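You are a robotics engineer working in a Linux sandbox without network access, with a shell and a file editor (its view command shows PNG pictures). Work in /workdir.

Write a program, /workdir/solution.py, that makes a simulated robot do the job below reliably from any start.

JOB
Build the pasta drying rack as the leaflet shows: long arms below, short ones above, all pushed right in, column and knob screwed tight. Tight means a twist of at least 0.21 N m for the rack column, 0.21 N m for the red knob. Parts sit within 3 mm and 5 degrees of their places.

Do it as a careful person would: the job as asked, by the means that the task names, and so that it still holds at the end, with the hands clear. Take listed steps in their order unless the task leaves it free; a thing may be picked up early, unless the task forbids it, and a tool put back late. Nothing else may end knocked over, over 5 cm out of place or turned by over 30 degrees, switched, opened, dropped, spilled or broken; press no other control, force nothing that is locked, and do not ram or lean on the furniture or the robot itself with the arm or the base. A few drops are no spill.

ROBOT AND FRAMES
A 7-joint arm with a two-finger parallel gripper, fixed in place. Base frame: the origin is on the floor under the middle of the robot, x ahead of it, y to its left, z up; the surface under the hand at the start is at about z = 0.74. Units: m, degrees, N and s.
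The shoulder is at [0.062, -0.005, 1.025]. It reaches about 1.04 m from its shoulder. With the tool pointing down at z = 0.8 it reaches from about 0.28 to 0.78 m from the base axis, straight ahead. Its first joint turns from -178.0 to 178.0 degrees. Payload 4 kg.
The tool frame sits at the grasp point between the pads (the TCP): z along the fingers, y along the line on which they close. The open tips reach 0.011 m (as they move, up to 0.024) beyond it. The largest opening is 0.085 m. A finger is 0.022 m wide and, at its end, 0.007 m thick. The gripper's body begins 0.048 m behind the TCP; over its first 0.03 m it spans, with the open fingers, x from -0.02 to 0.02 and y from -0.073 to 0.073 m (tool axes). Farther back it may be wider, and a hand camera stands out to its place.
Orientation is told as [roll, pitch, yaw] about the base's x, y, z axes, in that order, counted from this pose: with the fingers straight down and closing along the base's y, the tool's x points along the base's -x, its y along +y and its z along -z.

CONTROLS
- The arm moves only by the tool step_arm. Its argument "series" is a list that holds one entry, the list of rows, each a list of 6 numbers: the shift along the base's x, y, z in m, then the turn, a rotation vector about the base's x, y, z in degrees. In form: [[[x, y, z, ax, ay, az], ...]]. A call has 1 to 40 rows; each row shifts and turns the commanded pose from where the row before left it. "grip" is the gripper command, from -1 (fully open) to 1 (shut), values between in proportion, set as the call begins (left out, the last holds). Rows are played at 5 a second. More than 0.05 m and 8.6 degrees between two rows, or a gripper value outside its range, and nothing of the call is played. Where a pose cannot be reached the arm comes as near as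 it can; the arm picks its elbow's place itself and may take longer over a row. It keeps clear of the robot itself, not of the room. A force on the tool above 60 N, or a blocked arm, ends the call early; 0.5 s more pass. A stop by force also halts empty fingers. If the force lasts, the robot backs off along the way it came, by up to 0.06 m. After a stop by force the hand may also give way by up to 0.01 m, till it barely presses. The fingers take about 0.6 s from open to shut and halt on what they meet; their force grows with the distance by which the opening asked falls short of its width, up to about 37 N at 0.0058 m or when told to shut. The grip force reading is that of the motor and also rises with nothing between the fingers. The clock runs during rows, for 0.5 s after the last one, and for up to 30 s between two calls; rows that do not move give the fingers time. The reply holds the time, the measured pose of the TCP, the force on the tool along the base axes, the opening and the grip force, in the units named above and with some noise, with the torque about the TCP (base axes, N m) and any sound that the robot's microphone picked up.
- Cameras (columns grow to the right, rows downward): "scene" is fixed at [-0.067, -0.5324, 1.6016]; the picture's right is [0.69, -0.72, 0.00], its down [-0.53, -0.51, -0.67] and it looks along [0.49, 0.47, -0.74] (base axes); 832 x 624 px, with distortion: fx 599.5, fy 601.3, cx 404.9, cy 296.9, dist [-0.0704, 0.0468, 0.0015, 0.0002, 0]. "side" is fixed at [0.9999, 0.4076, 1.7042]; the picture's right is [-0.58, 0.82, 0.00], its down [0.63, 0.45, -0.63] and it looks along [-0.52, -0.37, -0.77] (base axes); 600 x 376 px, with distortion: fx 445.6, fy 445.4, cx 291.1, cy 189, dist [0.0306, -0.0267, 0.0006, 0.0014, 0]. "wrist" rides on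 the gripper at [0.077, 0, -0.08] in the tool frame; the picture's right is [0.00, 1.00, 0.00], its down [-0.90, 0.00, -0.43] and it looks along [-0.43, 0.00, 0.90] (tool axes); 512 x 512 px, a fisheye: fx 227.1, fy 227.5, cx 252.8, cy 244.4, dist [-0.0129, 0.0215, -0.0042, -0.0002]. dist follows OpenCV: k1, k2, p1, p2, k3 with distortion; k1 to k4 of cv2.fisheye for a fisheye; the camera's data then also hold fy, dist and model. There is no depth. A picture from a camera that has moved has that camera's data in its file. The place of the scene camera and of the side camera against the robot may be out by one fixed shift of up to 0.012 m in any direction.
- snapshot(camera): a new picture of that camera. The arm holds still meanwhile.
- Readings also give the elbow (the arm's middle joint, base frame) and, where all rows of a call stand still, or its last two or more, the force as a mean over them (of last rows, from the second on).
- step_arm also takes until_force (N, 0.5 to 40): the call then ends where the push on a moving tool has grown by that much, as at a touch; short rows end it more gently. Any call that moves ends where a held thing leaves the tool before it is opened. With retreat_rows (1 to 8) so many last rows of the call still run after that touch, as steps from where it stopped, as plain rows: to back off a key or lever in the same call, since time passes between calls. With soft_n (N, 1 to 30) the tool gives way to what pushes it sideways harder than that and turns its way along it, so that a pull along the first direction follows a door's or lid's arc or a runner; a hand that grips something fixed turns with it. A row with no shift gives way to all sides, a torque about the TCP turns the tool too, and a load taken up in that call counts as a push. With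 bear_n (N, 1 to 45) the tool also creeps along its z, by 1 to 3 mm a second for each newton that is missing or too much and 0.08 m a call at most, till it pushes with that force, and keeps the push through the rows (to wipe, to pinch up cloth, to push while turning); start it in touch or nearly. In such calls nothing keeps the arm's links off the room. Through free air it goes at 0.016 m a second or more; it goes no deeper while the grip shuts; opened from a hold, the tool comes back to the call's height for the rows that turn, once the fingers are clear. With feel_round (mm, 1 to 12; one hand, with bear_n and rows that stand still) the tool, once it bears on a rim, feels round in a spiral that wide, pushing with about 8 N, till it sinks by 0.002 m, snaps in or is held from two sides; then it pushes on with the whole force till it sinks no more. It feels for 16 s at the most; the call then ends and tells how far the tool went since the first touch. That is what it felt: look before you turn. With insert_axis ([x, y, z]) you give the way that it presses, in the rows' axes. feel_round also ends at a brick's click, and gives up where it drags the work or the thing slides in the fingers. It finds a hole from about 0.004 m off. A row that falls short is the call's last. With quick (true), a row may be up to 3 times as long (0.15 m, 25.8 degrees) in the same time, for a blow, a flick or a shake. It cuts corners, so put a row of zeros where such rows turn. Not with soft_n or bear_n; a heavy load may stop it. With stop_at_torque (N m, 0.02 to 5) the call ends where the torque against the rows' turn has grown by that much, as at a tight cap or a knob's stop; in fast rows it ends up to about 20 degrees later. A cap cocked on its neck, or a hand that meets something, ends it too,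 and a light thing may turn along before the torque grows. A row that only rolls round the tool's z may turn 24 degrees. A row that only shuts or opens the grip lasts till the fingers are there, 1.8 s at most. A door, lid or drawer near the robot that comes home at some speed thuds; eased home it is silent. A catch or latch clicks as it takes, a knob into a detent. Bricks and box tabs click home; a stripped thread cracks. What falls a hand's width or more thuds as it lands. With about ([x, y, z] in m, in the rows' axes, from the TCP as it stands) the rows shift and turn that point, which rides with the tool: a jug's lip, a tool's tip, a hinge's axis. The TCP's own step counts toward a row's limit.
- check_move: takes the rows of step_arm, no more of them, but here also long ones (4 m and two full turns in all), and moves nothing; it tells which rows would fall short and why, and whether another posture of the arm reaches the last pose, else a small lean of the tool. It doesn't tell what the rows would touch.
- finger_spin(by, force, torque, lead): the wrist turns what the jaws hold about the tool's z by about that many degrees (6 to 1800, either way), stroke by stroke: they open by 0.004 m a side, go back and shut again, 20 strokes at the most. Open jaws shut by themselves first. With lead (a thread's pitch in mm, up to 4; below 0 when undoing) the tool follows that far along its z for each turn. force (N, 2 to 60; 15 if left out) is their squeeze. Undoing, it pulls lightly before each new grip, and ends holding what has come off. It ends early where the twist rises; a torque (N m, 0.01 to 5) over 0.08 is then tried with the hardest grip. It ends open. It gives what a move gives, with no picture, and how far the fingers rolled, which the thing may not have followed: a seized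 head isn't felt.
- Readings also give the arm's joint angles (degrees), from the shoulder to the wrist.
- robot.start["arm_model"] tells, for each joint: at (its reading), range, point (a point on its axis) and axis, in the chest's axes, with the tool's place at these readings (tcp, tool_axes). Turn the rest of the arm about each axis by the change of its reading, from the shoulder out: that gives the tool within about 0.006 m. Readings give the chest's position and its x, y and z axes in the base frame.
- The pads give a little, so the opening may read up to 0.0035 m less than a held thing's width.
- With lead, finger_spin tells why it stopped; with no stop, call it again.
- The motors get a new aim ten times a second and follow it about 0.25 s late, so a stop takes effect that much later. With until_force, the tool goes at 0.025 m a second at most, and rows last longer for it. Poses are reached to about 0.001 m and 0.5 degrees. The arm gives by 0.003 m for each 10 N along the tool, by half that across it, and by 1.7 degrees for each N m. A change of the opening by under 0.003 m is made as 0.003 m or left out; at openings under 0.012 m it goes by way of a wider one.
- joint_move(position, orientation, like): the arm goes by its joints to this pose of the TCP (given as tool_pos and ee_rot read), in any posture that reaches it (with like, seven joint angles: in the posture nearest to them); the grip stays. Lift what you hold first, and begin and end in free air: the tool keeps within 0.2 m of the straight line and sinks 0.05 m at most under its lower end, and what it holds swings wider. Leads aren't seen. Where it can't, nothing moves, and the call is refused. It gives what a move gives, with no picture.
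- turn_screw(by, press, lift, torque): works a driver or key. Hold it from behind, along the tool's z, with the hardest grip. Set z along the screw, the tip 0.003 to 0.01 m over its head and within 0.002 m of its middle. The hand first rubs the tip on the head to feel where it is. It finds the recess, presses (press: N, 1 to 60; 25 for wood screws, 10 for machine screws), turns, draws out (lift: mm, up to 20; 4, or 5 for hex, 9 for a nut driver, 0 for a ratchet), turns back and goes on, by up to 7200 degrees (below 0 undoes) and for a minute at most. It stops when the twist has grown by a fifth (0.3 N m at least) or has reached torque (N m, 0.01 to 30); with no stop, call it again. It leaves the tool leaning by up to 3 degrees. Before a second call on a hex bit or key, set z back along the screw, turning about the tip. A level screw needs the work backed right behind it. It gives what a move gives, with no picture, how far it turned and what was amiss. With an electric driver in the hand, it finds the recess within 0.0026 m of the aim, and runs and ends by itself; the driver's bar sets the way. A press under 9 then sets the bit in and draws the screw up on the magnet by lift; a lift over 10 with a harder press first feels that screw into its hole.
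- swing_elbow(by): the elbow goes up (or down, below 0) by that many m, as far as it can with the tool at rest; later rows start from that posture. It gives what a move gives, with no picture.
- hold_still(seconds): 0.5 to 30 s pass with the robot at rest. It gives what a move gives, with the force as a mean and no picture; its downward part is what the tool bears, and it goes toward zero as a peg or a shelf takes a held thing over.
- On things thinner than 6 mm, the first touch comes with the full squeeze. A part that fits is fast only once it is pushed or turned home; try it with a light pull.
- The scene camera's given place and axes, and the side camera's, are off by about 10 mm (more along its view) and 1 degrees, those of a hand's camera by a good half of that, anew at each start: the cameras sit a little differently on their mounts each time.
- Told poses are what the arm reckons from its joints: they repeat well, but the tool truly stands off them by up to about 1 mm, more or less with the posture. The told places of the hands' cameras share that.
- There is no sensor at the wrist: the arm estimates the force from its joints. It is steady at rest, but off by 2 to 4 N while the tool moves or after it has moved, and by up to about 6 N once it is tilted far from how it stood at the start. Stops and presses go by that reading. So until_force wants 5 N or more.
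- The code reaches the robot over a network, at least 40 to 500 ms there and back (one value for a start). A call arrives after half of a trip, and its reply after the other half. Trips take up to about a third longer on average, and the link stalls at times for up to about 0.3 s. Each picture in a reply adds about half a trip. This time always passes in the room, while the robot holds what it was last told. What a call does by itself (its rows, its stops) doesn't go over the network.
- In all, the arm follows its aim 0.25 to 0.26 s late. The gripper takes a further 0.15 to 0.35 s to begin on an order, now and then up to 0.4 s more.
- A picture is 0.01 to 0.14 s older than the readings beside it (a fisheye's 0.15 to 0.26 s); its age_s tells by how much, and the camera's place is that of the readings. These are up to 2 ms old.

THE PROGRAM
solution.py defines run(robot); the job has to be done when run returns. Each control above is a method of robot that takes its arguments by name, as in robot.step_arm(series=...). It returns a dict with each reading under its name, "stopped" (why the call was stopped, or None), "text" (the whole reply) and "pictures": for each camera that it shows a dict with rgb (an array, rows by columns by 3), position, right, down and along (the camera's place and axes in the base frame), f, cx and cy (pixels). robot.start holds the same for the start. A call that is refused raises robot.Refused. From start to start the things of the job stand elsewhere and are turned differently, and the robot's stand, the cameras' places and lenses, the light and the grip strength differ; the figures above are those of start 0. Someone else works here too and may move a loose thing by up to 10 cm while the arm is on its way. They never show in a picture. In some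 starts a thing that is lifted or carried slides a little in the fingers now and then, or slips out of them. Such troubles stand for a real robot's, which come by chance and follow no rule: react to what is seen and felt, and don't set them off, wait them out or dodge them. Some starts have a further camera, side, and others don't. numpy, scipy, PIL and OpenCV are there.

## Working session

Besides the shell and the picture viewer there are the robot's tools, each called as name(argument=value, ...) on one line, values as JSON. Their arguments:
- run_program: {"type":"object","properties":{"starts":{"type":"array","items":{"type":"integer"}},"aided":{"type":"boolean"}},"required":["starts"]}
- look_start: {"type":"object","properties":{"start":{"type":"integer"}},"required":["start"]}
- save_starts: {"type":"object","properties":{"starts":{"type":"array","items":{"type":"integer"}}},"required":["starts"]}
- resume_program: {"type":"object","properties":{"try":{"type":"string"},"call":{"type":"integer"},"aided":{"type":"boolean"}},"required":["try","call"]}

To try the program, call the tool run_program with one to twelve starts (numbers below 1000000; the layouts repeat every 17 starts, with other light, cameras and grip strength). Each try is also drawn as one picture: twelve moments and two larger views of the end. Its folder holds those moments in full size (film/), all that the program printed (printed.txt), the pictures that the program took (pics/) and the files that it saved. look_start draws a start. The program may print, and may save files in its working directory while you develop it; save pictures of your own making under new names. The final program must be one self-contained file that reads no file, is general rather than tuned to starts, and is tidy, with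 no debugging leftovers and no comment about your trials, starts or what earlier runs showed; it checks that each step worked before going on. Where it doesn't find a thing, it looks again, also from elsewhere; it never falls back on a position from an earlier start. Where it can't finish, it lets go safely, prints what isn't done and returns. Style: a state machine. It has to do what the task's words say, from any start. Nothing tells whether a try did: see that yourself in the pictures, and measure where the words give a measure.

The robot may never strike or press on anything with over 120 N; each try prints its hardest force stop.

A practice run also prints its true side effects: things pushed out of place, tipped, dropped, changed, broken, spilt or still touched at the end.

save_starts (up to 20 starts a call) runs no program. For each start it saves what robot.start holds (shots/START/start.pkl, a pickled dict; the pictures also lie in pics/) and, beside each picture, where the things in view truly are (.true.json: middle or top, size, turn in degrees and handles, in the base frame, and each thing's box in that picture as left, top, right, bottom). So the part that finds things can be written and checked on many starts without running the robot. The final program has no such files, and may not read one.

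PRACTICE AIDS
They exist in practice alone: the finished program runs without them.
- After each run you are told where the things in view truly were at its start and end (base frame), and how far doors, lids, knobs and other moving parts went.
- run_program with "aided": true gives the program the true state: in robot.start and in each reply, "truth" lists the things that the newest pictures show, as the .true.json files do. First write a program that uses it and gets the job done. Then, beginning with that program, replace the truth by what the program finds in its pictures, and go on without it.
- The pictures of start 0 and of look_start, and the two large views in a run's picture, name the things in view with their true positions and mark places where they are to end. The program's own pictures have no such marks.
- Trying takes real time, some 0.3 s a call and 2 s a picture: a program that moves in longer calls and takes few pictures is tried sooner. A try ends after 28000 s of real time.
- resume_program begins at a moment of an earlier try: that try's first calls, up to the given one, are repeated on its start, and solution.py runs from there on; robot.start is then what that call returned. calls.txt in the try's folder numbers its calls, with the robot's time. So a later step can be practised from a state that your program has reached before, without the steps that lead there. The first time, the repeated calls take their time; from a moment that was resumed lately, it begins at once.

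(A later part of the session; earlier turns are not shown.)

```bash
cd /workdir; sed -n 1,40p src/40_find.py; cat src/50_grip.py src/60_job.py
```

```text
# ---------------------------------------------------------------- finding things

class Plan:
    """A square of a level plane, as a grid of cells."""

    def __init__(self, middle, half, cell):
        self.corner, self.cell = np.array(middle) - [half, half, 0.0], cell
        steps = np.arange(int(2 * half / cell)) * cell
        self.points = self.corner + np.stack(np.meshgrid(steps, steps, 0.0, indexing="ij"), -1)[:, :, 0]

    def read(self, grid, points):
        cells = np.clip(np.rint((points - self.corner) / self.cell).astype(int), 0, len(grid) - 1)
        return grid[cells[..., 0], cells[..., 1]]

    def tones(self, view, blend):
        return cv2.GaussianBlur(view.tones_at(self.points, blend).astype(np.float32), (0, 0), 0.8)

    def distance_to(self, mask):
        return cv2.distanceTransform((~mask).astype(np.uint8), cv2.DIST_L2, 5) * self.cell

    def bare(self, view):
        """The cells that a picture shows, and those that are the table's top: wide even areas of the coldest tone."""
        seen = view.sees(self.points, 0.004) & (unit(view.p - self.points)[..., 2] > 0.42)
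        tone = np.where(seen, self.tones(view, WARM), np.float32(9))
        even = seen & (tone - cv2.erode(tone, np.ones((9, 9), np.uint8)) < 0.2)
        count, labels = cv2.connectedComponents((self.distance_to(~even) > 0.02).astype(np.uint8))
        level = np.percentile(tone[seen], 5)
        cold = np.isin(labels, [k for k in range(1, count) if np.median(tone[labels == k]) < level + 0.3])
        return seen, even & ((self.distance_to(cold) < 0.025) | (tone < level + 0.2))


class Room:
    """The table, the loose parts on it, and what the hand has to keep clear of: the rack, the leaflet, the wall."""

    def __init__(self, base):
        self.base, self.table = base, TABLE
        self.plan = Plan(base + [0.3, 0.0, self.table], 1.0, 0.006)
        self.to_tall = self.to_wall = self.to_edge = np.ones(self.plan.points.shape[:2])


# ---------------------------------------------------------------- grips

GRIP_FROM_TIP = {LONG_ARM: 0.1, SHORT_ARM: 0.063}


class Grip:
    """A way to take a part: the tool's heading (for a lying part, against its axis), lean and roll.

    A lying part is taken at the given length from its base, where it has the given width and that much air under it.
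    """

    def __init__(self, heading, lean, roll=0.0, length=None, width=None, air=0.0):
        self.heading, self.lean, self.roll = heading, lean, roll
        self.length, self.width, self.air = length, width, air

    def span(self, part):
        return self.width or 2 * part.shape.radius

    def opening(self, part):
        return self.span(part) + (0.010 if self.span(part) < 0.02 else 0.016)

    def axes(self, part):
        if self.length is None:
            return tool_frame(self.heading, self.lean)
        slope = turn_onto(unit(flat(part.axis)), part.axis)
        return slope @ tool_frame(heading_of(part.axis) + self.heading, self.lean, self.roll)

    def depth(self, part):
        """How far the tips can reach past the axis of a lying part."""
        x, y, z = np.abs(tool_frame(0, self.lean, self.roll)[2])
        return min((part.shape.radius + self.air - 0.001 - 0.011 * x - (self.opening(part) / 2 + 0.007) * y) / z, 0.007)

    def pose(self, part, back=0.0):
        """The pose of the tool at the grip, or that far before it on the steepest way in between the fingers."""
        rot = self.axes(part)
        if self.length is None:
            p = min(part.base, part.top, key=UP.dot) + UP * 0.004 - low_corner(rot, self.span(part))
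        else:
            p = part.at(self.length) + rot[:, 2] * (self.depth(part) - tip_reach(self.span(part)))
        return p + unit(UP - rot[:, 1] * rot[2, 1]) * back, rot

    def fingers(self, part):
        """The outer corners of the open fingers."""
        p, rot = self.pose(part)
        half, tip = self.opening(part) / 2, tip_reach(self.opening(part))
        steps = ((0.011, 0.008, 0.0), (0.014, 0.018, 0.02), (0.02, 0.033, 0.042))
        return p + np.array([(a * x, b * (half + y), tip - z) for x, y, z in steps
                             for a, b in product((-1, 0, 1), (-1, 1))]) @ rot.T


def standing_grips(shape):
    """Grips from all sides; they lean far enough for the rod to pass the palm."""
    leans = {LARGE_HUB: (40, 50), SLEEVE: (40, 50, 25, 62)}.get(shape, (30, 45, 10, -15, 62))
    return [Grip(heading, lean) for lean in leans for heading in range(0, 360, 10)]


def erecting_grips(shape):
    """Grips on a lying part that lean so far that the hand can stand it up."""
    length, width = (0.06, 0.0275) if shape is COLUMN else (shape.length / 2, None)
    return [Grip(heading, lean, roll, length, width) for lean in (45, 32) for roll in (0, -12, 12)
            for heading in (180, 0)[:1 + shape.reversible]]


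def carrying_grips(shape):
    """Grips near the point of balance, for moving a lying part to a better place."""
    length, width = (0.122, 0.0095) if shape is COLUMN else (shape.length / 2, None)
    return [Grip(heading, lean, roll, length, width) for lean in (0, 20, 40) for roll in (0, -15, 15, -30, 30)
            for heading in (0, 180)]


def tipping_grips():
    """Grips on a standing part that lean so far that the hand can lay it on its side."""
    return [Grip(heading, 60) for heading in range(0, 360, 20)]


def arm_grips(shape, cradled):
    """Grips with the camera toward either end; that end goes into the hub."""
    if cradled:
        ways = product([GRIP_FROM_TIP[shape]], (20, 8), (0, -12, 12, -22, 22))
    else:
        ways = product((0.11, 0.13) if shape is LONG_ARM else (0.063, 0.085), (0, 10, 20), (0, -10, 10))
    return [Grip(heading, lean, roll, ahead if heading else shape.length - ahead, air=0.012 * cradled)
            for ahead, lean, roll in ways for heading in (0, 180)]


# ---------------------------------------------------------------- handling

SEAT = {COLLAR: 0.027, COLUMN: 0.045, LARGE_HUB: 0.150, SLEEVE: 0.174, SMALL_HUB: 0.210, KNOB: 0.234}
REST = {**SEAT, COLUMN: 0.050, KNOB: 0.241}
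STUD_TOP, ROD_TOP = 0.057, 0.245
SOCKET_DEPTH, SOCKET_PLAY = {LARGE_HUB: 0.017, SMALL_HUB: 0.0155}, 2.0
THREAD_PITCH, TIGHT = 1.25, 0.21
STEEP = 33


def swing_round(pose, angle, middle):
    """Poses that carry a pose round an upright axis by that angle."""
    p, rot = pose
    steps = np.linspace(0, angle, 2 + int(abs(angle) / 5.1))[1:]
    return [(middle + turn(UP * step) @ (p - middle), turn(UP * step) @ rot) for step in steps]


class Bench:
    """Looking, taking and leaving: what the states of the job have in common."""

    def __init__(self, robot):
        self.hand = Hand(robot)
        self.room = self.hand.room
        self.rounds = 0
        self.wood = 0.0
        self.origin = None
        self.last_place = {}

    @property
    def foot(self):
        return self.room.rack[0]

    def on_rack(self, shape):
        return [part for part in self.room.rack if part.shape is shape]

    def missing(self):
        """The shapes of the parts that are not yet on the rack, in the leaflet's order."""
        left = Counter({shape: shape.count for shape in SHAPES})
        return list((left - Counter(part.shape for part in self.room.rack)).elements())

    def seated(self, shape, heights=SEAT):
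        return Part(shape, self.foot.base + UP * heights[shape])

    def strike_off(self, part):
        """Notes that it is no longer known where a part is; the search for it will begin at its last place."""
        self.room.remove(part)
        self.last_place[part.shape] = part.centre

    def look_over_table(self):
        """Pictures from above the whole table, from other places each time."""
        hand, room = self.hand, self.room
        radius, lean, offset = ((0.46, 25, 0), (0.6, 25, 13), (0.36, 15, -13))[self.rounds % 3]
        self.rounds += 1
        bearings = np.array([70, 43, 16, -11, -38]) + offset
        hand.open_to(FULL_OPENING)
        views = []
        for bearing in bearings if hand.arm.bearing(hand.p) > 16 else bearings[::-1]:
            hand.travel(room.base + toward(bearing) * radius + UP * (room.table + 0.34), tool_frame(bearing, lean))
            views.append(hand.look())
        return views

    def look_at(self, place, distance, wish=UP):
        """A picture of a place, from as near to the wished direction as the arm and the rack allow."""
        def pose(rot):
            return place - rot[:, 2] * distance - rot @ CAMERA_AT, rot

        def worth(rot):
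            hidden = any(part.hides(place - rot[:, 2] * distance, place[None])[0]
                         for part in self.room.rack if part.gap(place) > 0.005)
            return self.hand.ease([pose(rot)]) - 0.7 * angle_between(-rot[:, 2], wish) - 25 * hidden
        ways = [turn_onto(UP, wish) @ tool_frame(heading, lean)
                for lean in (0, 18, -18, 36, 54) for heading in range(0, 360, 20)]
        self.hand.travel(*pose(max(ways, key=worth)))
        return self.hand.look()

    def is_there(self, part, view, support, warm):
        """Whether a fitted part is truly what the picture shows; an empty cradle has edges like an arm's."""
        return part.support >= support and (part.shape not in HUB_OF or warmth(view, part) > warm * self.wood)

    def study(self, guesses):
        """Looks at a place from two sides; gives the part as it lies there, if one of the guesses leads to it."""
        first = guesses[0]
        side = np.cross(UP, first.axis if first.lying else flat(first.centre - self.room.base))
        views = [self.look_at(first.centre, 0.2, unit(UP + 0.4 * sign * unit(side))) for sign in (1, -1)]
        if first.shape.lies:
            leaning = [Part(end.shape, end.base, end.axis + UP * 0.3) for end in (first, first.reversed())]
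            guesses = guesses[:5] + leaning
        elif not first.shape.reversible:
            guesses = guesses[:5] + [guess.reversed() for guess in guesses[:5]]
        part = max((fit(views, guess, (0.02, 0.02, 0.015), (10, 10, 10), reach=16, before=self.room.rack[1:])
                    for guess in guesses), key=lambda part: part.support)
        say(" study", part.shape.name, mm(part.centre), part.axis, round(part.support, 2), round(warmth(views[0], part) / self.wood, 2), "err", err(part))  # DEV
        if not self.is_there(part, views[0], 0.55, 0.7) or any(part.overlaps(other) for other in self.room.loose):
            return None
        self.room.renew(views)
        return self.room.settled(rod_first(views[0], part) if part.shape is COLUMN else part)

    def centre_rack(self, place):
        shift = flat(place - self.foot.base)
        self.room.rack = [part.moved(shift) for part in self.room.rack]

    def sight_foot(self, view, within, support):
        """Checks that the foot stands where it stood; if not, the known rack is shifted with it."""
        before = self.room.rack[1:] + ([self.hand.held] if self.hand.load else [])
        seen = fit([view], self.foot, reach=10, before=before)
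        say(" foot", mm(seen.base - self.foot.base), round(seen.support, 2))  # DEV
        if seen.support >= support and norm(np.cross(seen.base - self.foot.base, unit(view.p - seen.base))) < within:
            if len(self.room.rack) == 1 and view.slant(seen.base) < STEEP:
                self.centre_rack(seen.base)
            return True
        if seen.support < support or view.slant(seen.base) > STEEP:
            view = self.look_at(self.foot.base, 0.5)
            guesses = [self.foot] + find_parts([view], self.room, [FOOT])
            seen = max((fit([view], guess, before=before) for guess in guesses), key=lambda foot: foot.support)
            if seen.support < 0.3:
                raise Trouble("the foot is not in sight")
        self.centre_rack(seen.base)
        return False

    def view_of_rack(self, pose):
        """A picture from a pose that depends on where the rack stands."""
        for within, support in ((0.0035, 0.4), (0.006, 0.25), (0.006, 0.25)):
            self.hand.travel(*pose())
            view = self.hand.look()
            if self.sight_foot(view, within, support):
                return view
        raise Trouble("the foot's place is unclear")

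    def rate(self, part, grip, space):
        """How good a grip is: the arm's ease, less what the fingers lack of free space and of depth."""
        room, fingers = self.room, grip.fingers(part)
        rating = self.hand.ease([grip.pose(part), grip.pose(part, 0.04)])
        if not room.cradled(part):
            free = np.min(np.maximum(room.plan.read(space, fingers), fingers[:, 2] - room.table - LOW))
            rating -= 1500 * max(0.012 - free, 0.0) + 15000 * max(-self.foot.gap(fingers).min(), 0.0)
        if grip.length is not None:
            rating -= 4000 * max(0.004 - grip.depth(part), 0.0)
        return rating

    def ranked_grips(self, part, grips, goal=None):
        """The grips with their ratings, the best first; the first in the list shows the usual way to lean.

        With a goal, the pose that the part is carried to, those come first that need little turning on the way.
        """
        space, posture = self.room.space_round(part), self.hand.arm.posture

        def rating(grip):
            turning = posture(*grip.pose(part))[6] - posture(*goal)[6] if goal else 0.0
            return (self.rate(part, grip, space) - 0.4 * abs(grip.lean - grips[0].lean) - 0.4 * abs(grip.roll)
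                    - 0.05 * abs(turning))
        return sorted(((grip, rating(grip)) for grip in grips), key=lambda entry: -entry[1])

    def take(self, part, grip):
        """Looks at a loose part from close by, grips it and lifts it."""
        hand, room = self.hand, self.room
        say("take", part.shape.name, mm(part.centre), vars(grip))  # DEV
        hand.open_to(grip.opening(part))
        hand.travel(*grip.pose(part, 0.04))
        view = hand.look()
        seen = lay_on(view, part, 16)
        say(" seen", mm(seen.centre - part.centre), round(seen.support, 2), round(warmth(view, seen) / self.wood, 2))  # DEV
        if not self.is_there(seen, view, 0.45, 0.45):
            self.strike_off(part)
            raise Trouble("the %s is not where it was seen" % part.shape.name)
        p, rot = grip.pose(seen)
        hand.go(*grip.pose(seen, 0.03), within=0.001)
        hand.shift(p - hand.p, step=0.01, until_force=12)
        if norm(hand.p - p) < 0.0055:
            hand.open_to(0.0)
        say(" gripped", hand.opening, mm(hand.p - p), hand.force)  # DEV
        if abs(hand.opening - grip.span(part)) > 0.004:
            self.strike_off(part)
            hand.open_to(grip.opening(part))
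            hand.go(*grip.pose(seen, 0.05))
            raise hand.failure(p, rot, "the fingers did not close on the %s" % part.shape.name, near=0.015)
        room.remove(part)
        hand.hold(seen)
        self.origin = hand.held, hand.rot
        hand.go(hand.aim_p + UP * 0.04, rot)

    def drags(self, part, grips):
        """The ways to draw a lying part along its axis, by its leading end, to where these grips suit it better.

        Each is given as its worth, the pose at which the shut finger tips touch the part's back, and the shift.
        """
        room, space, shape = self.room, self.room.space_round(part), part.shape
        side = max((np.cross(UP, part.axis) * sign for sign in (1, -1)),
                   key=lambda side: room.plan.read(space, part.spine(9) + side * 0.02).sum())
        now = max(self.rate(part, grip, space) for grip in grips)
        for way in np.outer([1, -1], [0.04, 0.08, 0.12, 0.16]).ravel():
            shift = unit(flat(part.axis)) * way
            track = part.at(shape.extent * (way > 0)) + side * 0.006 + np.outer(np.linspace(0.1, 1, 10), shift)
            rating = max(self.rate(part.moved(shift), grip, space) for grip in grips)
            if rating < now + 10 or min(room.plan.read(grid, track).min() for grid in (space, room.to_edge - 0.03)) <= 0:
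                continue
            touch = part.at(shape.length - 0.012 if way > 0 else 0.012) + UP * shape.radius + side * 0.002
            for skew, back, lean in product((0, -30, 30, -60, 60), (0, 180), (0, 20, 40, 55, 65)):
                rot = tool_frame(heading_of(part.axis) + skew + back, lean)
                p = touch - low_corner(rot, 0.0)
                ease = self.hand.ease([(p + shift * share + UP * up, rot) for share in (0, 0.5, 1) for up in (0, 0.02)])
                if ease > -30:
                    yield min(rating, 10) + min(ease, 10) / 2 - 30 * abs(way) - 0.05 * abs(skew), p, rot, shift

    def put_down(self, goal, seed):
        """Sets the held part down on the table or its cradle, with the tool's axes near seed."""
        hand = self.hand
        p, rot = hand.placing(hand.load.centre, goal.centre, goal.axis, seed)
        hand.travel(p + UP * 0.05, rot)
        hand.shift(p - hand.p - UP * 0.001, step=0.01, until_force=7)
        hand.release(0.01)
        self.room.loose.append(goal)
        hand.go(hand.aim_p + unit(UP - rot[:, 1] * rot[2, 1]) * 0.05, rot)

    def measure_load(self, view):
        """The held part as the picture shows it: it may have slid or tilted between the pads."""
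        hand, was = self.hand, self.hand.held
        kept = fit([view], was, (0.001, 0.0007, 0.001), (0.3, 1.5, 0.3), hand.rot, reach=4)
        slid = fit([view], was, (0.004, 0.0007, 0.004), (0.3, 6.0, 0.3), hand.rot, reach=24)
        seen = slid if slid.support > kept.support + 0.03 and slid.accord > kept.accord else kept
        say(" in hand", mm((seen.base - was.base) @ hand.rot), mm((seen.top - was.top) @ hand.rot), round(angle_between(seen.axis, was.axis), 1), round(kept.support, 2), round(slid.support, 2), "err", err(was), err(seen))  # DEV
        if seen.support < (0.55 if was.shape is LONG_ARM else 0.35):
            raise Slid("the %s does not lie in the fingers as it should" % was.shape.name)
        return seen
```

```bash
cd /workdir; sed -n 1,290p src/70_states.py
```

```text
# ---------------------------------------------------------------- the job

class Job(Bench):
    """The state machine: each state does one step, checks it and gives the next state."""

    def __init__(self, robot):
        super().__init__(robot)
        self.station = self.pitch = None
        self.visits = Counter()
        self.setbacks = Trouble, robot.Refused, ValueError, IndexError

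    def visited(self, state):
        """How often a state has been entered with the rack as far as it is now."""
        return self.visits[state.__name__, len(self.room.rack)]

    # ------------------------------------------------------------ finding and fetching

    def survey(self):
        """Maps the table, finds the parts and learns how the camera sits on the hand."""
        hand, room = self.hand, self.room
        room.rack = []
        views = self.look_over_table()
        room.chart(views)
        standing = [part for part in find_parts(views, room, SHAPES) if not part.lying]
        if len(standing) < 4:
            raise Trouble("too few of the parts are in sight")
        hand.mount, standing = fit_mount(views, standing, hand.mount, 6)
        room.table = standing[0].base[2]
        room.rack = [part for part in standing if part.shape is FOOT]
        mark = max((part for part in standing if part.shape in (COLLAR, LARGE_HUB, SMALL_HUB)),
                   key=lambda part: min(hand.ease([pose]) for pose in self.poses_round(part)))
        near = []
        for pose in self.poses_round(mark):
            hand.travel(*pose)
            near.append(hand.look())
        mount, fitted = fit_mount(views + near, standing, hand.mount, 16)
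        mark = fitted[standing.index(mark)]
        say("mount", mm(mount[:3]), np.degrees(mount[3:]).round(2), "table", mm(mark.base), [round(lay_on(view, mark, 2).support, 2) for view in near])  # DEV
        if min(lay_on(view, mark, 2).support for view in near) < 0.45:
            raise Trouble("the %s did not stay in its place" % mark.shape.name)
        hand.mount, room.table, room.rack = mount, mark.base[2], []
        room.chart(views)
        parts = find_parts(views, room, self.missing())
        arms = [part for part in parts if part.shape in HUB_OF]
        if not arms or parts[0].shape is not FOOT:
            raise Trouble("the foot or the arms are not in sight")
        room.rack, room.loose, room.notches = parts[:1], parts[1:], arms
        self.wood = np.median([warmth(min(views, key=lambda view: norm(view.p - arm.centre)), arm) for arm in arms])
        say("found", len(parts), "wood", self.wood)  # DEV
        return self.fetch

    def poses_round(self, part):
        """Poses from which the camera sees a part near by, from several sides and in several corners of its picture."""
        bearing, poses = self.hand.arm.bearing(part.base), []
        for heading, lean, distance, ray in ((100, 0, 0.25, (0, -10)), (100, 0, 0.14, (0, -25)),
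                                             (30, 10, 0.14, (30, -20)), (-50, 40, 0.15, (0, -40)),
                                             (-100, 15, 0.16, (-30, -20))):
            rot = tool_frame(bearing + heading, lean)
            p = part.top - rot @ turn([*ray, 0]) @ UP * distance - rot @ CAMERA_AT
            poses.append((at_height(p, max(p[2], self.room.table + 0.075)), rot))
        return poses

    def search(self):
        """Looks for the next part: round the place where it was last, then all over the table."""
        hand, room, shape = self.hand, self.room, self.missing()[0]
        place = at_height(self.last_place.get(shape, self.foot.base), room.table)
        hand.open_to(FULL_OPENING)
        studied = []
        for attempt in range(4):
            views = self.look_over_table() if attempt else [self.look_at(place, 0.36)]
            room.chart(views, anew=False)
            self.forget_moved(views)
            fresh = [guesses for guesses in find_strays(views, room, shape, self.wood)
                     if sum(norm(flat(guesses[0].centre - seen)) < 0.015 for seen in studied) <= attempt // 3]
            for guesses in fresh[:3]:
                part = self.study(guesses)
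                if part:
                    room.loose.append(part)
                    return self.fetch
                studied.append(guesses[0].centre)
            if attempt and self.next_part():
                return self.fetch
        raise Hopeless("the %s is nowhere to be seen" % shape.name)

    def forget_moved(self, views):
        """Strikes off the loose parts that the pictures no longer show at their places."""
        for part in self.room.loose:
            clear = [view for view in views if view.slant(part.centre) < 42
                     and view.sees(np.array([part.base, part.top])).all()
                     and not any(other.hides(view.p, part.centre[None])[0] for other in self.room.rack)]
            seen = [lay_on(view, part, 4) for view in clear]
            if seen and not any(each.support > 0.4 and norm(each.centre - part.centre) < 0.005 for each in seen):
                say(" gone", part.shape.name, mm(part.centre), [round(each.support, 2) for each in seen])  # DEV
                self.strike_off(part)

    def next_part(self):
        """Of the loose parts that the leaflet wants next, the nearest to the rack; stray arms go first."""
        known = [part for part in self.room.loose if part.shape is self.missing()[0]]
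        return min(known, key=lambda part: (self.room.cradled(part), norm(part.centre - self.foot.base)), default=None)

    def fetch(self):
        """Takes the next part."""
        part, goal = self.next_part(), None
        if not part:
            return self.search
        if part.shape in HUB_OF:
            if not self.on_rack(part.shape):
                self.station, self.pitch = self.choose_station(part)
            grips = arm_grips(part.shape, self.room.cradled(part))
            goal = self.sighting(self.seated(HUB_OF[part.shape]), self.station)
        elif part.lying:
            grips = erecting_grips(part.shape)
        elif part.axis[2] > 0:
            grips = standing_grips(part.shape)
        else:
            return self.relay
        grip, rating = self.ranked_grips(part, grips, goal)[0]
        say("rating", round(rating, 1))  # DEV
        if part.lying and part.shape not in HUB_OF and rating < 3:
            return self.relay
        if part.lying and rating < -15 and self.visited(self.drag) < 3:
            return self.drag
        if rating < -100:
            raise Hopeless("the %s is out of reach" % part.shape.name)
        self.take(part, grip)
        return self.plug if part.shape in HUB_OF else self.stack

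    def relay(self):
        """Lays a part that is upside down, or lies awkwardly, where the hand can take it so as to stand it up."""
        hand, room, part = self.hand, self.room, self.next_part()
        shape, space = part.shape, room.space_round(part)
        ranked = self.ranked_grips(part, carrying_grips(shape) if part.lying else tipping_grips())
        if part.lying and ranked[0][1] < -15 and self.visited(self.drag) < 3:
            return self.drag
        grips = [grip for grip, rating in ranked[:6] if rating > max(ranked[0][1] - 12, -100)]
        places = room.plan.points[::4, ::4].reshape(-1, 3) * [1, 1, 0] + UP * (room.table + shape.radius)
        options = []
        for heading in range(0, 360, 15):
            spine = places[:, None] + np.outer(np.linspace(0, shape.extent, 7), toward(heading))
            free = np.min([room.plan.read(grid, spine) for grid in (space, room.to_edge - 0.03, room.to_tall)], (0, 2))
            options += [Part(shape, place, toward(heading)) for place in places[free > 0.03 + shape.radius]]
        options.sort(key=lambda laid: norm(laid.at(shape.extent / 2) - part.at(shape.extent / 2))
                     + 0.001 * angle_between(laid.axis, part.axis))
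        for laid in options[::3] if grips else []:
            if self.rate(laid, erecting_grips(shape)[0], space) < 13:
                continue
            for grip in grips:
                level = (Grip(grip.heading, grip.lean, 0.0, grip.length, grip.width) if part.lying
                         else Grip(180, grip.lean - 90, 0.0, shape.length / 2))
                if self.rate(laid, level, space) > 10:
                    self.take(part, grip)
                    self.put_down(laid if hand.held.axis @ part.axis > 0 else laid.reversed(), level.axes(laid))
                    return self.fetch
        raise Hopeless("the %s cannot be brought to a place where it can be stood up" % shape.name)

    def drag(self):
        """Draws a part that lies where the fingers cannot get round it into the open, under their shut tips."""
        hand, part = self.hand, self.next_part()
        ways = list(self.drags(part, arm_grips(part.shape, False) if part.shape in HUB_OF else carrying_grips(part.shape)))
        if not ways:
            return self.fetch
        worth, p, rot, shift = max(ways, key=lambda way: way[0])
        say("drag", round(worth, 1), mm(p), mm(shift))  # DEV
        hand.open_to(0.0)
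        hand.travel(p + UP * 0.02, rot)
        hand.go(p + UP * 0.012, rot, within=0.001)
        hand.shift(-UP * 0.017, step=0.005, until_force=6)
        say(" touched", mm(hand.p - p), hand.force)  # DEV
        if abs(hand.p[2] - p[2]) < 0.004:
            hand.shift(shift, step=0.005, bear_n=7, insert_axis=[0, 0, -1])
        self.room.remove(part)
        self.last_place[part.shape] = part.centre + hand.p - p
        hand.shift(UP * 0.02, step=0.01)
        return self.search

    def put_back(self):
        """Returns the held part to where it was taken."""
        self.put_down(*self.origin)
        return self.fetch

    # ------------------------------------------------------------ the parts on the stud and the rod

    def stack(self):
        """Slides the held part over the stud or the rod, down to where it rests."""
        hand, shape = self.hand, self.hand.load.shape
        tip, aside = STUD_TOP if shape in (COLLAR, COLUMN) else ROD_TOP, 0.0 if shape is COLUMN else 0.1

        def over(heading, height, back=0.0):
            p, rot = hand.placing(hand.load.base, self.foot.base + UP * height, UP, tool_frame(heading))
            return p - unit(flat(rot[:, 2])) * back, rot
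        heading = max(range(0, 360, 15), key=lambda heading: hand.ease(
            [over(heading, tip + 0.04, aside), over(heading, tip + 0.02), over(heading, REST[shape])]))
        hand.hold(self.measure_load(self.view_of_rack(lambda: over(heading, tip + 0.04, aside))))
        hand.go(*over(heading, tip + 0.025))
        hand.go(*over(heading, tip + 0.004), within=0.0005, point=hand.load.base)
        ckpt(self, shape.name + " over")  # DEV
        with suppress(Dropped):
            self.lower(REST[shape], tip)
        hand.release(0.016)
        self.room.rack.append(self.seated(shape))
        return self.check_stacked

    def lower(self, rest, tip):
        """Lowers the held part until its base is at that height, feeling for the way where it catches."""
        hand, play = self.hand, min(0.006, (tip - rest) / 4)

        def left():
            return hand.held.base[2] - self.room.table - rest
        for _ in range(4):
            hand.shift(-UP * (left() + 0.002), step=0.005, until_force=9)
            say(" lowered", mm(hand.held.base - self.foot.base), hand.force)  # DEV
            if left() > play:
                hand.play(hand.STILL * 2, bear_n=12, feel_round=3, insert_axis=[0, 0, -1])
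                say(" felt", mm(hand.held.base - self.foot.base), hand.force)  # DEV
            if left() <= max(play, 0.002):
                return
        hand.shift(UP * (tip + 0.02 - rest - left()), step=0.01)
        raise Trouble("the %s does not go down" % hand.load.shape.name)

    def height_seen(self, part, view):
        """By how much a part on the rack sits higher than it is held to; None if it is not seen there."""
        others = [other for other in self.room.rack if other.shape in HUB_OF]
        seen = fit([view], part, (0.0015, 0.0015, 0.01), (1, 1, 0.001), reach=10, before=others)
        say(" seated", mm(seen.base - part.base), seen.axis, round(seen.support, 2), "err", err(seen))  # DEV
        if seen.support < 0.35:
            return None
        if seen.support > 0.5 and view.slant(seen.base) < STEEP:
            self.centre_rack(seen.base)
        return seen.base[2] - part.base[2]

    def rise_of(self, part):
        """The same, from up to three sides."""
        bearing = self.hand.arm.bearing(part.base)
        for side in (180, 90, 270):
            rise = self.height_seen(part, self.look_at(part.centre, 0.19, unit(UP + toward(bearing + side))))
            if rise is not None:
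                return rise
        return None

    def check_stacked(self):
        """Draws the fingers off the part just stacked and looks whether it rests where it should."""
        hand, shape = self.hand, self.room.rack[-1].shape
        hand.shift(UP * 0.02 - unit(flat(hand.rot[:, 2])) * 0.07)
        rise = self.height_seen(self.seated(shape, REST), hand.look())
        if rise is None or abs(rise) > 0.0025:
            rise = self.rise_of(self.seated(shape, REST))
        if rise is None:
            self.room.rack.pop()
            self.last_place[shape] = self.foot.base
            return self.search
        if rise > 0.003:
            raise Hopeless("the %s is stuck above its seat" % shape.name)
        return {COLUMN: self.screw_column, KNOB: self.screw_knob}.get(shape, self.fetch)

    def spin(self, height, opening, turns, **turning):
        """Grips the rack from above at that height and screws what is there down; gives the twist that stopped it."""
        hand, p = self.hand, self.foot.base + UP * height
        rot = max((tool_frame(heading) for heading in range(0, 360, 15)),
                  key=lambda rot: hand.ease([(p, rot), (p + UP * 0.07, rot)]) - 0.1 * abs(hand.arm.posture(p, rot)[6]))
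        hand.open_to(opening)
        hand.travel(p + UP * 0.07, rot)
        hand.go(p, rot, within=0.0007)
        left = 360 * turns
        for _ in range(8):
            reply = hand.robot.finger_spin(by=min(left, 1800), lead=THREAD_PITCH, **turning)
            hand.note(reply)
            say(" spin", {k: v for k, v in reply.items() if k not in hand.robot.start}, reply["stopped"], repr(reply["text"].split("chest axes")[1][60:]))  # DEV
            left -= abs(reply["fingers rolled"])
            if reply["stopped"] or left < 60:
                break
        hand.open_to(opening)
        hand.go(hand.aim_p + UP * 0.07, hand.aim_rot)
        stop = reply["stopped"] or ""
        slip = re.search(r"([\d.]+) N m", stop)
        return turning["torque"] if "torque asked" in stop else float(slip.group(1)) if slip else 0.0

    def screw_column(self):
        """Runs the column down the stud by its rod."""
        self.spin(0.225, 0.03, 5.2, force=40)
        return self.tighten_column

    def tighten_column(self):
        """Twists the column by its wood until the pads slip; the knob's harder twist passes through it later."""
        hand = self.hand

        def pose(heading, back=0.0):
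            rot = tool_frame(heading, -45)
            return self.foot.base + UP * 0.115 - rot[:, 2] * 0.003 + toward(heading) * back, rot
```

```bash
cd /workdir; sed -n 290,570p src/70_states.py
```

```text
            return self.foot.base + UP * 0.115 - rot[:, 2] * 0.003 + toward(heading) * back, rot
        heading = max(range(0, 360, 15), key=lambda heading: hand.ease(
            [pose(heading, 0.07), pose(heading), pose(heading - 40)]))
        hand.open_to(0.05)
        rise = self.height_seen(self.seated(COLUMN), self.view_of_rack(lambda: pose(heading, 0.07)))
        if rise is not None and rise > 0.002:
            return self.screw_column
        ckpt(self, "before tightening")  # DEV
        strokes = []
        while len(strokes) < 2 or len(strokes) < 5 and np.mean(strokes) < TIGHT:
            hand.go(*pose(heading + 8), within=0.001)
            hand.follow([pose(heading)])
            hand.open_to(0.0)
            twists = []
            for step in swing_round(pose(heading), -40, self.foot.base):
                hand.follow([step])
                twists.append(hand.reply["torque"][2])
            hand.open_to(0.05)
            say(" twist", twists, hand.reply["torque"][2], round(np.mean(twists[2:]) - hand.reply["torque"][2], 2))  # DEV
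            strokes.append(np.mean(twists[2:]) - hand.reply["torque"][2])
        hand.go(*pose(heading - 40, 0.07))
        return self.fetch if np.mean(strokes) > TIGHT / 2 else self.screw_column

    def screw_knob(self):
        """Runs the knob down the rod until it is tight."""
        tight = self.spin(0.2695, 0.05, 8, force=30, torque=0.35) > 1.2 * TIGHT
        rise = self.rise_of(self.seated(KNOB))
        if rise is None:
            raise Trouble("the red knob is not in sight on the rod")
        return self.finish if tight and rise < 0.002 else self.screw_knob

    # ------------------------------------------------------------ the arms

    def facing(self, hub, azimuth, radius, aside=0.0):
        """The pose of the tool that points the held arm at a socket, with its tip that far from the hub's middle."""
        outward = unit(np.cross(toward(azimuth + 90), hub.axis))
        place = hub.centre + outward * radius + toward(azimuth + 90) * aside
        return self.hand.placing(self.hand.load.top, place, -outward, tool_frame(azimuth + 180, 20))

    def sighting(self, hub, azimuth, skew=0.0):
        """The pose from which the camera looks at the hub's side, over the held arm or, with a skew, past it."""
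        rot = tool_frame(azimuth + 180 + skew, 42)
        return hub.centre + toward(azimuth) * 0.2 + UP * 0.07 - rot @ CAMERA_AT, rot

    def choose_station(self, arm):
        """The side of the rack at which the hand plugs arms in, and the angle by which it turns the hub on.

        That side is easy to reach, near the arms and well over the table; for short arms it lies between two long ones.
        """
        room, hub, below = self.room, self.seated(HUB_OF[arm.shape]), self.on_rack(LONG_ARM)

        def worth(choice):
            azimuth, pitch = choice
            poses = [self.sighting(hub, azimuth)] + [
                (hub.centre + toward(side) * (radius + GRIP_FROM_TIP[arm.shape]), tool_frame(side + 180, 20))
                for radius in (0.01, 0.06) for side in azimuth + pitch * np.array([-0.5, 0.0, 0.5, 1.0])]
            place = hub.centre + toward(azimuth) * 0.2
            return (self.hand.ease(poses) - 30 * norm(flat(place - arm.centre))
                    + 40 * min(room.plan.read(room.to_edge, place), 0.2))
        sides = heading_of(below[0].axis) + np.arange(30, 360, 60) if below else range(0, 360, 10)
        return max(product(sides, (360 / arm.shape.count, -360 / arm.shape.count)), key=worth)

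    def sight_socket(self, shape):
        """A picture of the side of these arms' hub, the hub, and the azimuth of its open socket next to the station."""
        for skew in (0, 14, -14):
            view = self.view_of_rack(lambda: self.sighting(self.seated(HUB_OF[shape]), self.station, skew))
            hub = fit([view], self.seated(HUB_OF[shape]), (0.001, 0.001, 0.0005), (2, 2, 0.001), reach=6,
                      before=self.on_rack(shape) + [self.hand.held])
            azimuths = self.station + np.arange(-1, 1, 0.01) * (180 / shape.count + 8 + abs(skew))
            match = socket_match(view, hub, azimuths)
            azimuth = azimuths[np.argmax(match - 0.005 * np.abs(azimuths - self.station))]
            say(" far", round(azimuth - self.station, 1), round(match.max(), 2), round(wrap(azimuth - true_yaw(hub.shape), 360 / shape.count), 1))  # DEV
            if match.max() > 0.3:
                return view, hub, azimuth
        raise Trouble("no open socket is in sight")

    def aim_at_socket(self):
        """Measures the hub, the azimuth of an open socket and the held arm, from close by."""
        hand, shape = self.hand, self.hand.load.shape
        far, hub, azimuth = self.sight_socket(shape)
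        if not self.on_rack(shape):
            azimuth = self.station + wrap(azimuth - self.station, abs(self.pitch))
        hand.go(*self.facing(hub, azimuth, hub.shape.radius + 0.028, np.copysign(0.024, self.station - azimuth)))
        near, was = hand.look(), hand.held
        seen = self.measure_load(near)
        if angle_between(seen.axis, was.axis) > 4 or norm(seen.top - was.top) > 0.005:
            raise Slid("the %s has slid in the fingers" % shape.name)
        axes = np.column_stack([was.axis, hand.rot[:, 1], np.cross(was.axis, hand.rot[:, 1])])
        hand.hold(fit([near], was, (0.004, 0.0007, 1e-5), (0.001, 0.001, 0.3), axes, reach=6))
        hub = fit([far, near], self.seated(hub.shape), (0.003, 0.003, 0.0003), (2, 2, 0.001), reach=6,
                  before=self.on_rack(shape) + [hand.held])
        azimuths = azimuth + np.arange(-8, 8, 0.5)
        azimuth = azimuths[np.argmax(socket_match(far, hub, azimuths) + socket_match(near, hub, azimuths))]
        say(" hub", mm(hub.centre - self.seated(hub.shape).centre), np.degrees(hub.axis[:2]).round(1), round(hub.support, 2), "az err", round(wrap(azimuth - true_yaw(hub.shape), 360 / shape.count), 1), "err", err(hub))  # DEV
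        if hub.support < 0.2:
            raise Trouble("the %s is not clearly seen" % hub.shape.name)
        return hub, azimuth

    def push_in(self, hub):
        """Pushes the held arm toward the bottom of its socket; gives how deep it is in."""
        hand = self.hand

        def depth():
            return hub.shape.radius - norm(hand.held.top - hub.centre)
        inward = hand.held.axis
        hand.shift(inward * (SOCKET_DEPTH[hub.shape] + 0.005 - depth()), step=0.003, until_force=6)
        say(" in", mm(depth()), round(hand.force @ inward, 1), bool(hand.reply["stopped"]))  # DEV
        if (hand.aim_p - hand.p) @ inward > 0.001:
            hand.shift(inward * ((hand.p - hand.aim_p) @ inward))
        return depth()

    def plug(self):
        """Pushes the held arm into an open socket, trying higher and lower after a miss, and turns the hub on."""
        hand, shape = self.hand, self.hand.load.shape
        for rise in (0.0007, 0.0048, -0.003):
            hub, azimuth = self.aim_at_socket()
            hand.go(*self.facing(hub.moved(UP * rise), azimuth, hub.shape.radius + 0.014))
            hand.go(*self.facing(hub.moved(UP * rise), azimuth, hub.shape.radius + 0.006), 0.0006, hand.load.top)
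            ckpt(self, "before socket")  # DEV
            with suppress(Dropped):
                if not 0.007 < self.push_in(hub) < SOCKET_DEPTH[hub.shape] + 0.0045:
                    hand.shift(-hand.held.axis * 0.025)
                    continue
                self.turn_hub(hub, self.next_azimuth(shape))
            return self.leave_arm(hub, len(self.on_rack(shape)) + 1)
        raise Slid("the %s misses its socket" % shape.name)

    def next_azimuth(self, shape):
        """Where the held arm is left: one socket on, or in the end square with the long arms, or clear of the parts."""
        rack = self.room.rack
        if len(self.on_rack(shape)) < shape.count - 1:
            return self.station + self.pitch
        if shape is SHORT_ARM:
            return self.station + wrap(heading_of(self.on_rack(LONG_ARM)[0].axis) - self.station, 30)
        near = [part for part in self.room.loose if not part.lying and norm(part.centre - self.foot.base) < 0.3]

        def access(azimuth):
            self.room.rack = self.with_arms(shape, azimuth, shape.count)
            ratings = [self.ranked_grips(part, standing_grips(part.shape)[::2])[0][1] for part in near]
            self.room.rack = rack
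            return min(ratings, default=0.0)
        return max(self.station + self.pitch * np.arange(6) / 6, key=access)

    def with_arms(self, shape, azimuth, count):
        """The rack with that many arms of this shape, the newest at the azimuth."""
        hub = self.seated(HUB_OF[shape])
        spokes = [toward(azimuth + k * self.pitch) for k in range(count)[::-1]]
        return [part for part in self.room.rack if part.shape is not shape] + [
            Part(shape, hub.centre + spoke * (hub.shape.radius - SOCKET_DEPTH[hub.shape]), spoke) for spoke in spokes]

    def turn_hub(self, hub, azimuth):
        """Leads the held arm round to an azimuth, with the hub after it, and pushes it home once more."""
        hand = self.hand
        angle = wrap(azimuth - heading_of(-hand.held.axis))
        poses = swing_round((hand.aim_p, hand.aim_rot), angle + SOCKET_PLAY * np.sign(angle), hub.centre)
        hand.follow(poses + swing_round(poses[-1], -SOCKET_PLAY * np.sign(angle), hub.centre), until_force=14)
        say(" swung", round(angle, 1), hand.reply["stopped"])  # DEV
        self.push_in(hub)

    def leave_arm(self, hub, count):
        """Lets go of the arm in the hub and notes where the hub's arms now stand."""
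        arm = self.hand.release(0.012)
        self.centre_rack(hub.centre)
        self.room.rack = self.with_arms(arm.shape, heading_of(-arm.axis), count)
        self.hand.shift(UP * 0.035)
        return self.check_arm

    def check_arm(self):
        """Looks square on at the outer end of the arm just left, to see whether it is right in."""
        home = self.room.rack[-1]
        side, there = np.cross(UP, home.axis), False
        for sign in (1, -1):
            view = self.look_at(home.top, 0.15, unit(UP + 0.35 * sign * side))
            seen = fit([view], home, (0.01, 0.004, 0.004), (0.001, 3, 3), np.column_stack([home.axis, side, UP]),
                       reach=24, before=self.room.rack[:-1])
            out = (seen.top - home.top) @ home.axis
            say(" arm out by", mm(out), "droop", mm(seen.top[2] - home.top[2]), "turn", round(wrap(heading_of(seen.axis) - heading_of(home.axis)), 1), round(seen.support, 2), "err", err(home))  # DEV
            there |= seen.support > 0.35
            if seen.support > 0.35 and out < (0.0025 if self.visited(self.press_arm) else 0.0013):
                return self.align if self.missing()[0] is KNOB else self.fetch
        if there:
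            return self.press_arm
        self.room.rack.pop()
        self.last_place[home.shape] = home.centre
        return self.search

    def press_arm(self):
        """Takes the last arm again, sets it level, turns its hub to the right place and pushes it home."""
        hand, arm = self.hand, self.room.rack[-1]
        hub, azimuth = self.seated(HUB_OF[arm.shape]), heading_of(arm.axis)
        grip = Grip(180, 20, 0, GRIP_FROM_TIP[arm.shape], air=0.1)
        hand.open_to(grip.opening(arm))
        hand.travel(*grip.pose(arm, 0.04))
        axes = np.column_stack([arm.axis, np.cross(UP, arm.axis), UP])
        arm = fit([hand.look()], Part(arm.shape, arm.base, arm.axis - UP * 0.045), (0.01, 0.004, 1e-5),
                  (0.001, 0.001, 3), axes, reach=16, before=[hub])
        say(" regrip", round(arm.support, 2), "err", err(arm))  # DEV
        if arm.support < 0.35:
            return self.check_arm
        hand.go(*grip.pose(arm, 0.02), within=0.001)
        hand.shift(grip.pose(arm)[0] - hand.p, step=0.01, until_force=8)
        hand.open_to(0.0)
        hand.hold(arm)
        count = len(self.on_rack(arm.shape))
        if self.missing()[0] is KNOB:
            azimuth += wrap(heading_of(self.on_rack(LONG_ARM)[0].axis) - azimuth, 30)
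        with suppress(Dropped):
            hand.follow([self.facing(hub, heading_of(arm.axis), norm(arm.base - hub.centre))])
            self.push_in(hub)
            self.turn_hub(hub, azimuth)
        return self.leave_arm(hub, count)

    def misalignment(self):
        """Looks down on the rack; gives by how much the short arms stand off their places against the long ones."""
        middle = self.foot.base
        view = self.look_at(middle + UP * ROD_TOP, 0.2)
        for shape in HUB_OF:
            rot = turn(UP * turn_of_arms(view, self.on_rack(shape), middle))
            say(" arms turned", turn_of(rot)[2].round(1), "true", round(wrap(heading_of(rot @ self.on_rack(shape)[0].axis) - true_yaw(HUB_OF[shape]), 30), 1))  # DEV
            self.room.rack = [part.moved(middle - rot @ middle, rot) if part.shape is shape else part
                              for part in self.room.rack]
        return wrap(heading_of(self.on_rack(SHORT_ARM)[0].axis) - heading_of(self.on_rack(LONG_ARM)[0].axis), 30)

    def align(self):
        """Checks, before the knob clamps them, that the two hubs stand as the leaflet shows."""
        return self.press_arm if abs(self.misalignment()) > 2.5 else self.fetch

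    # ------------------------------------------------------------ the end

    def finish(self):
        off = self.misalignment()
        print("The rack is built." if abs(off) < 5 else "Not done: the short arms stand %.0f degrees off." % off)

    def give_up(self):
        """Lets go safely and tells what is not done."""
        hand, room = self.hand, self.room
        with suppress(*self.setbacks):
            if hand.load:
                self.put_back()
        with suppress(*self.setbacks):
            if hand.load:
                hand.shift(UP * (room.table - hand.p[2]), step=0.01, until_force=7)
                hand.release(0.012)
            hand.open_to(hand.opening + 0.012)
            bearing = hand.arm.bearing(hand.p)
            hand.travel(room.base + toward(bearing) * 0.46 + UP * (room.table + 0.4), tool_frame(bearing, 25))
        left = ["%d x %s" % (count, shape.name) for shape, count in Counter(self.missing()).items()]
        print("Not done: %s." % "; ".join(["fitting " + ", ".join(left)] * bool(left) + ["tightening the red knob"]))

    def recovery(self, state, trouble):
        """The state that follows when one has failed."""
        if isinstance(trouble, Hopeless):
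            return self.give_up
        if isinstance(trouble, Dropped):
            self.last_place[self.hand.lost.shape] = self.hand.lost.centre
            return self.search
        if not self.hand.load:
            return self.fetch if state in (self.stack, self.plug, self.put_back, self.relay, self.drag) else state
        if isinstance(trouble, Slid) or state in (self.fetch, self.relay) or self.visited(state) % 3 == 0:
            return self.put_back
        return state

    def run(self, state):
        while state:
            ckpt(self, "STATE " + state.__name__)  # DEV
            self.visits[state.__name__, len(self.room.rack)] += 1
            try:
                state = state() if self.visited(state) <= (20 if state == self.fetch else 10) else self.give_up
            except self.setbacks as trouble:
                print("Trouble: %s." % trouble)
                say("TROUBLE", trouble if isinstance(trouble, Trouble) else _tb.format_exc())  # DEV
                state = self.recovery(state, trouble)
```

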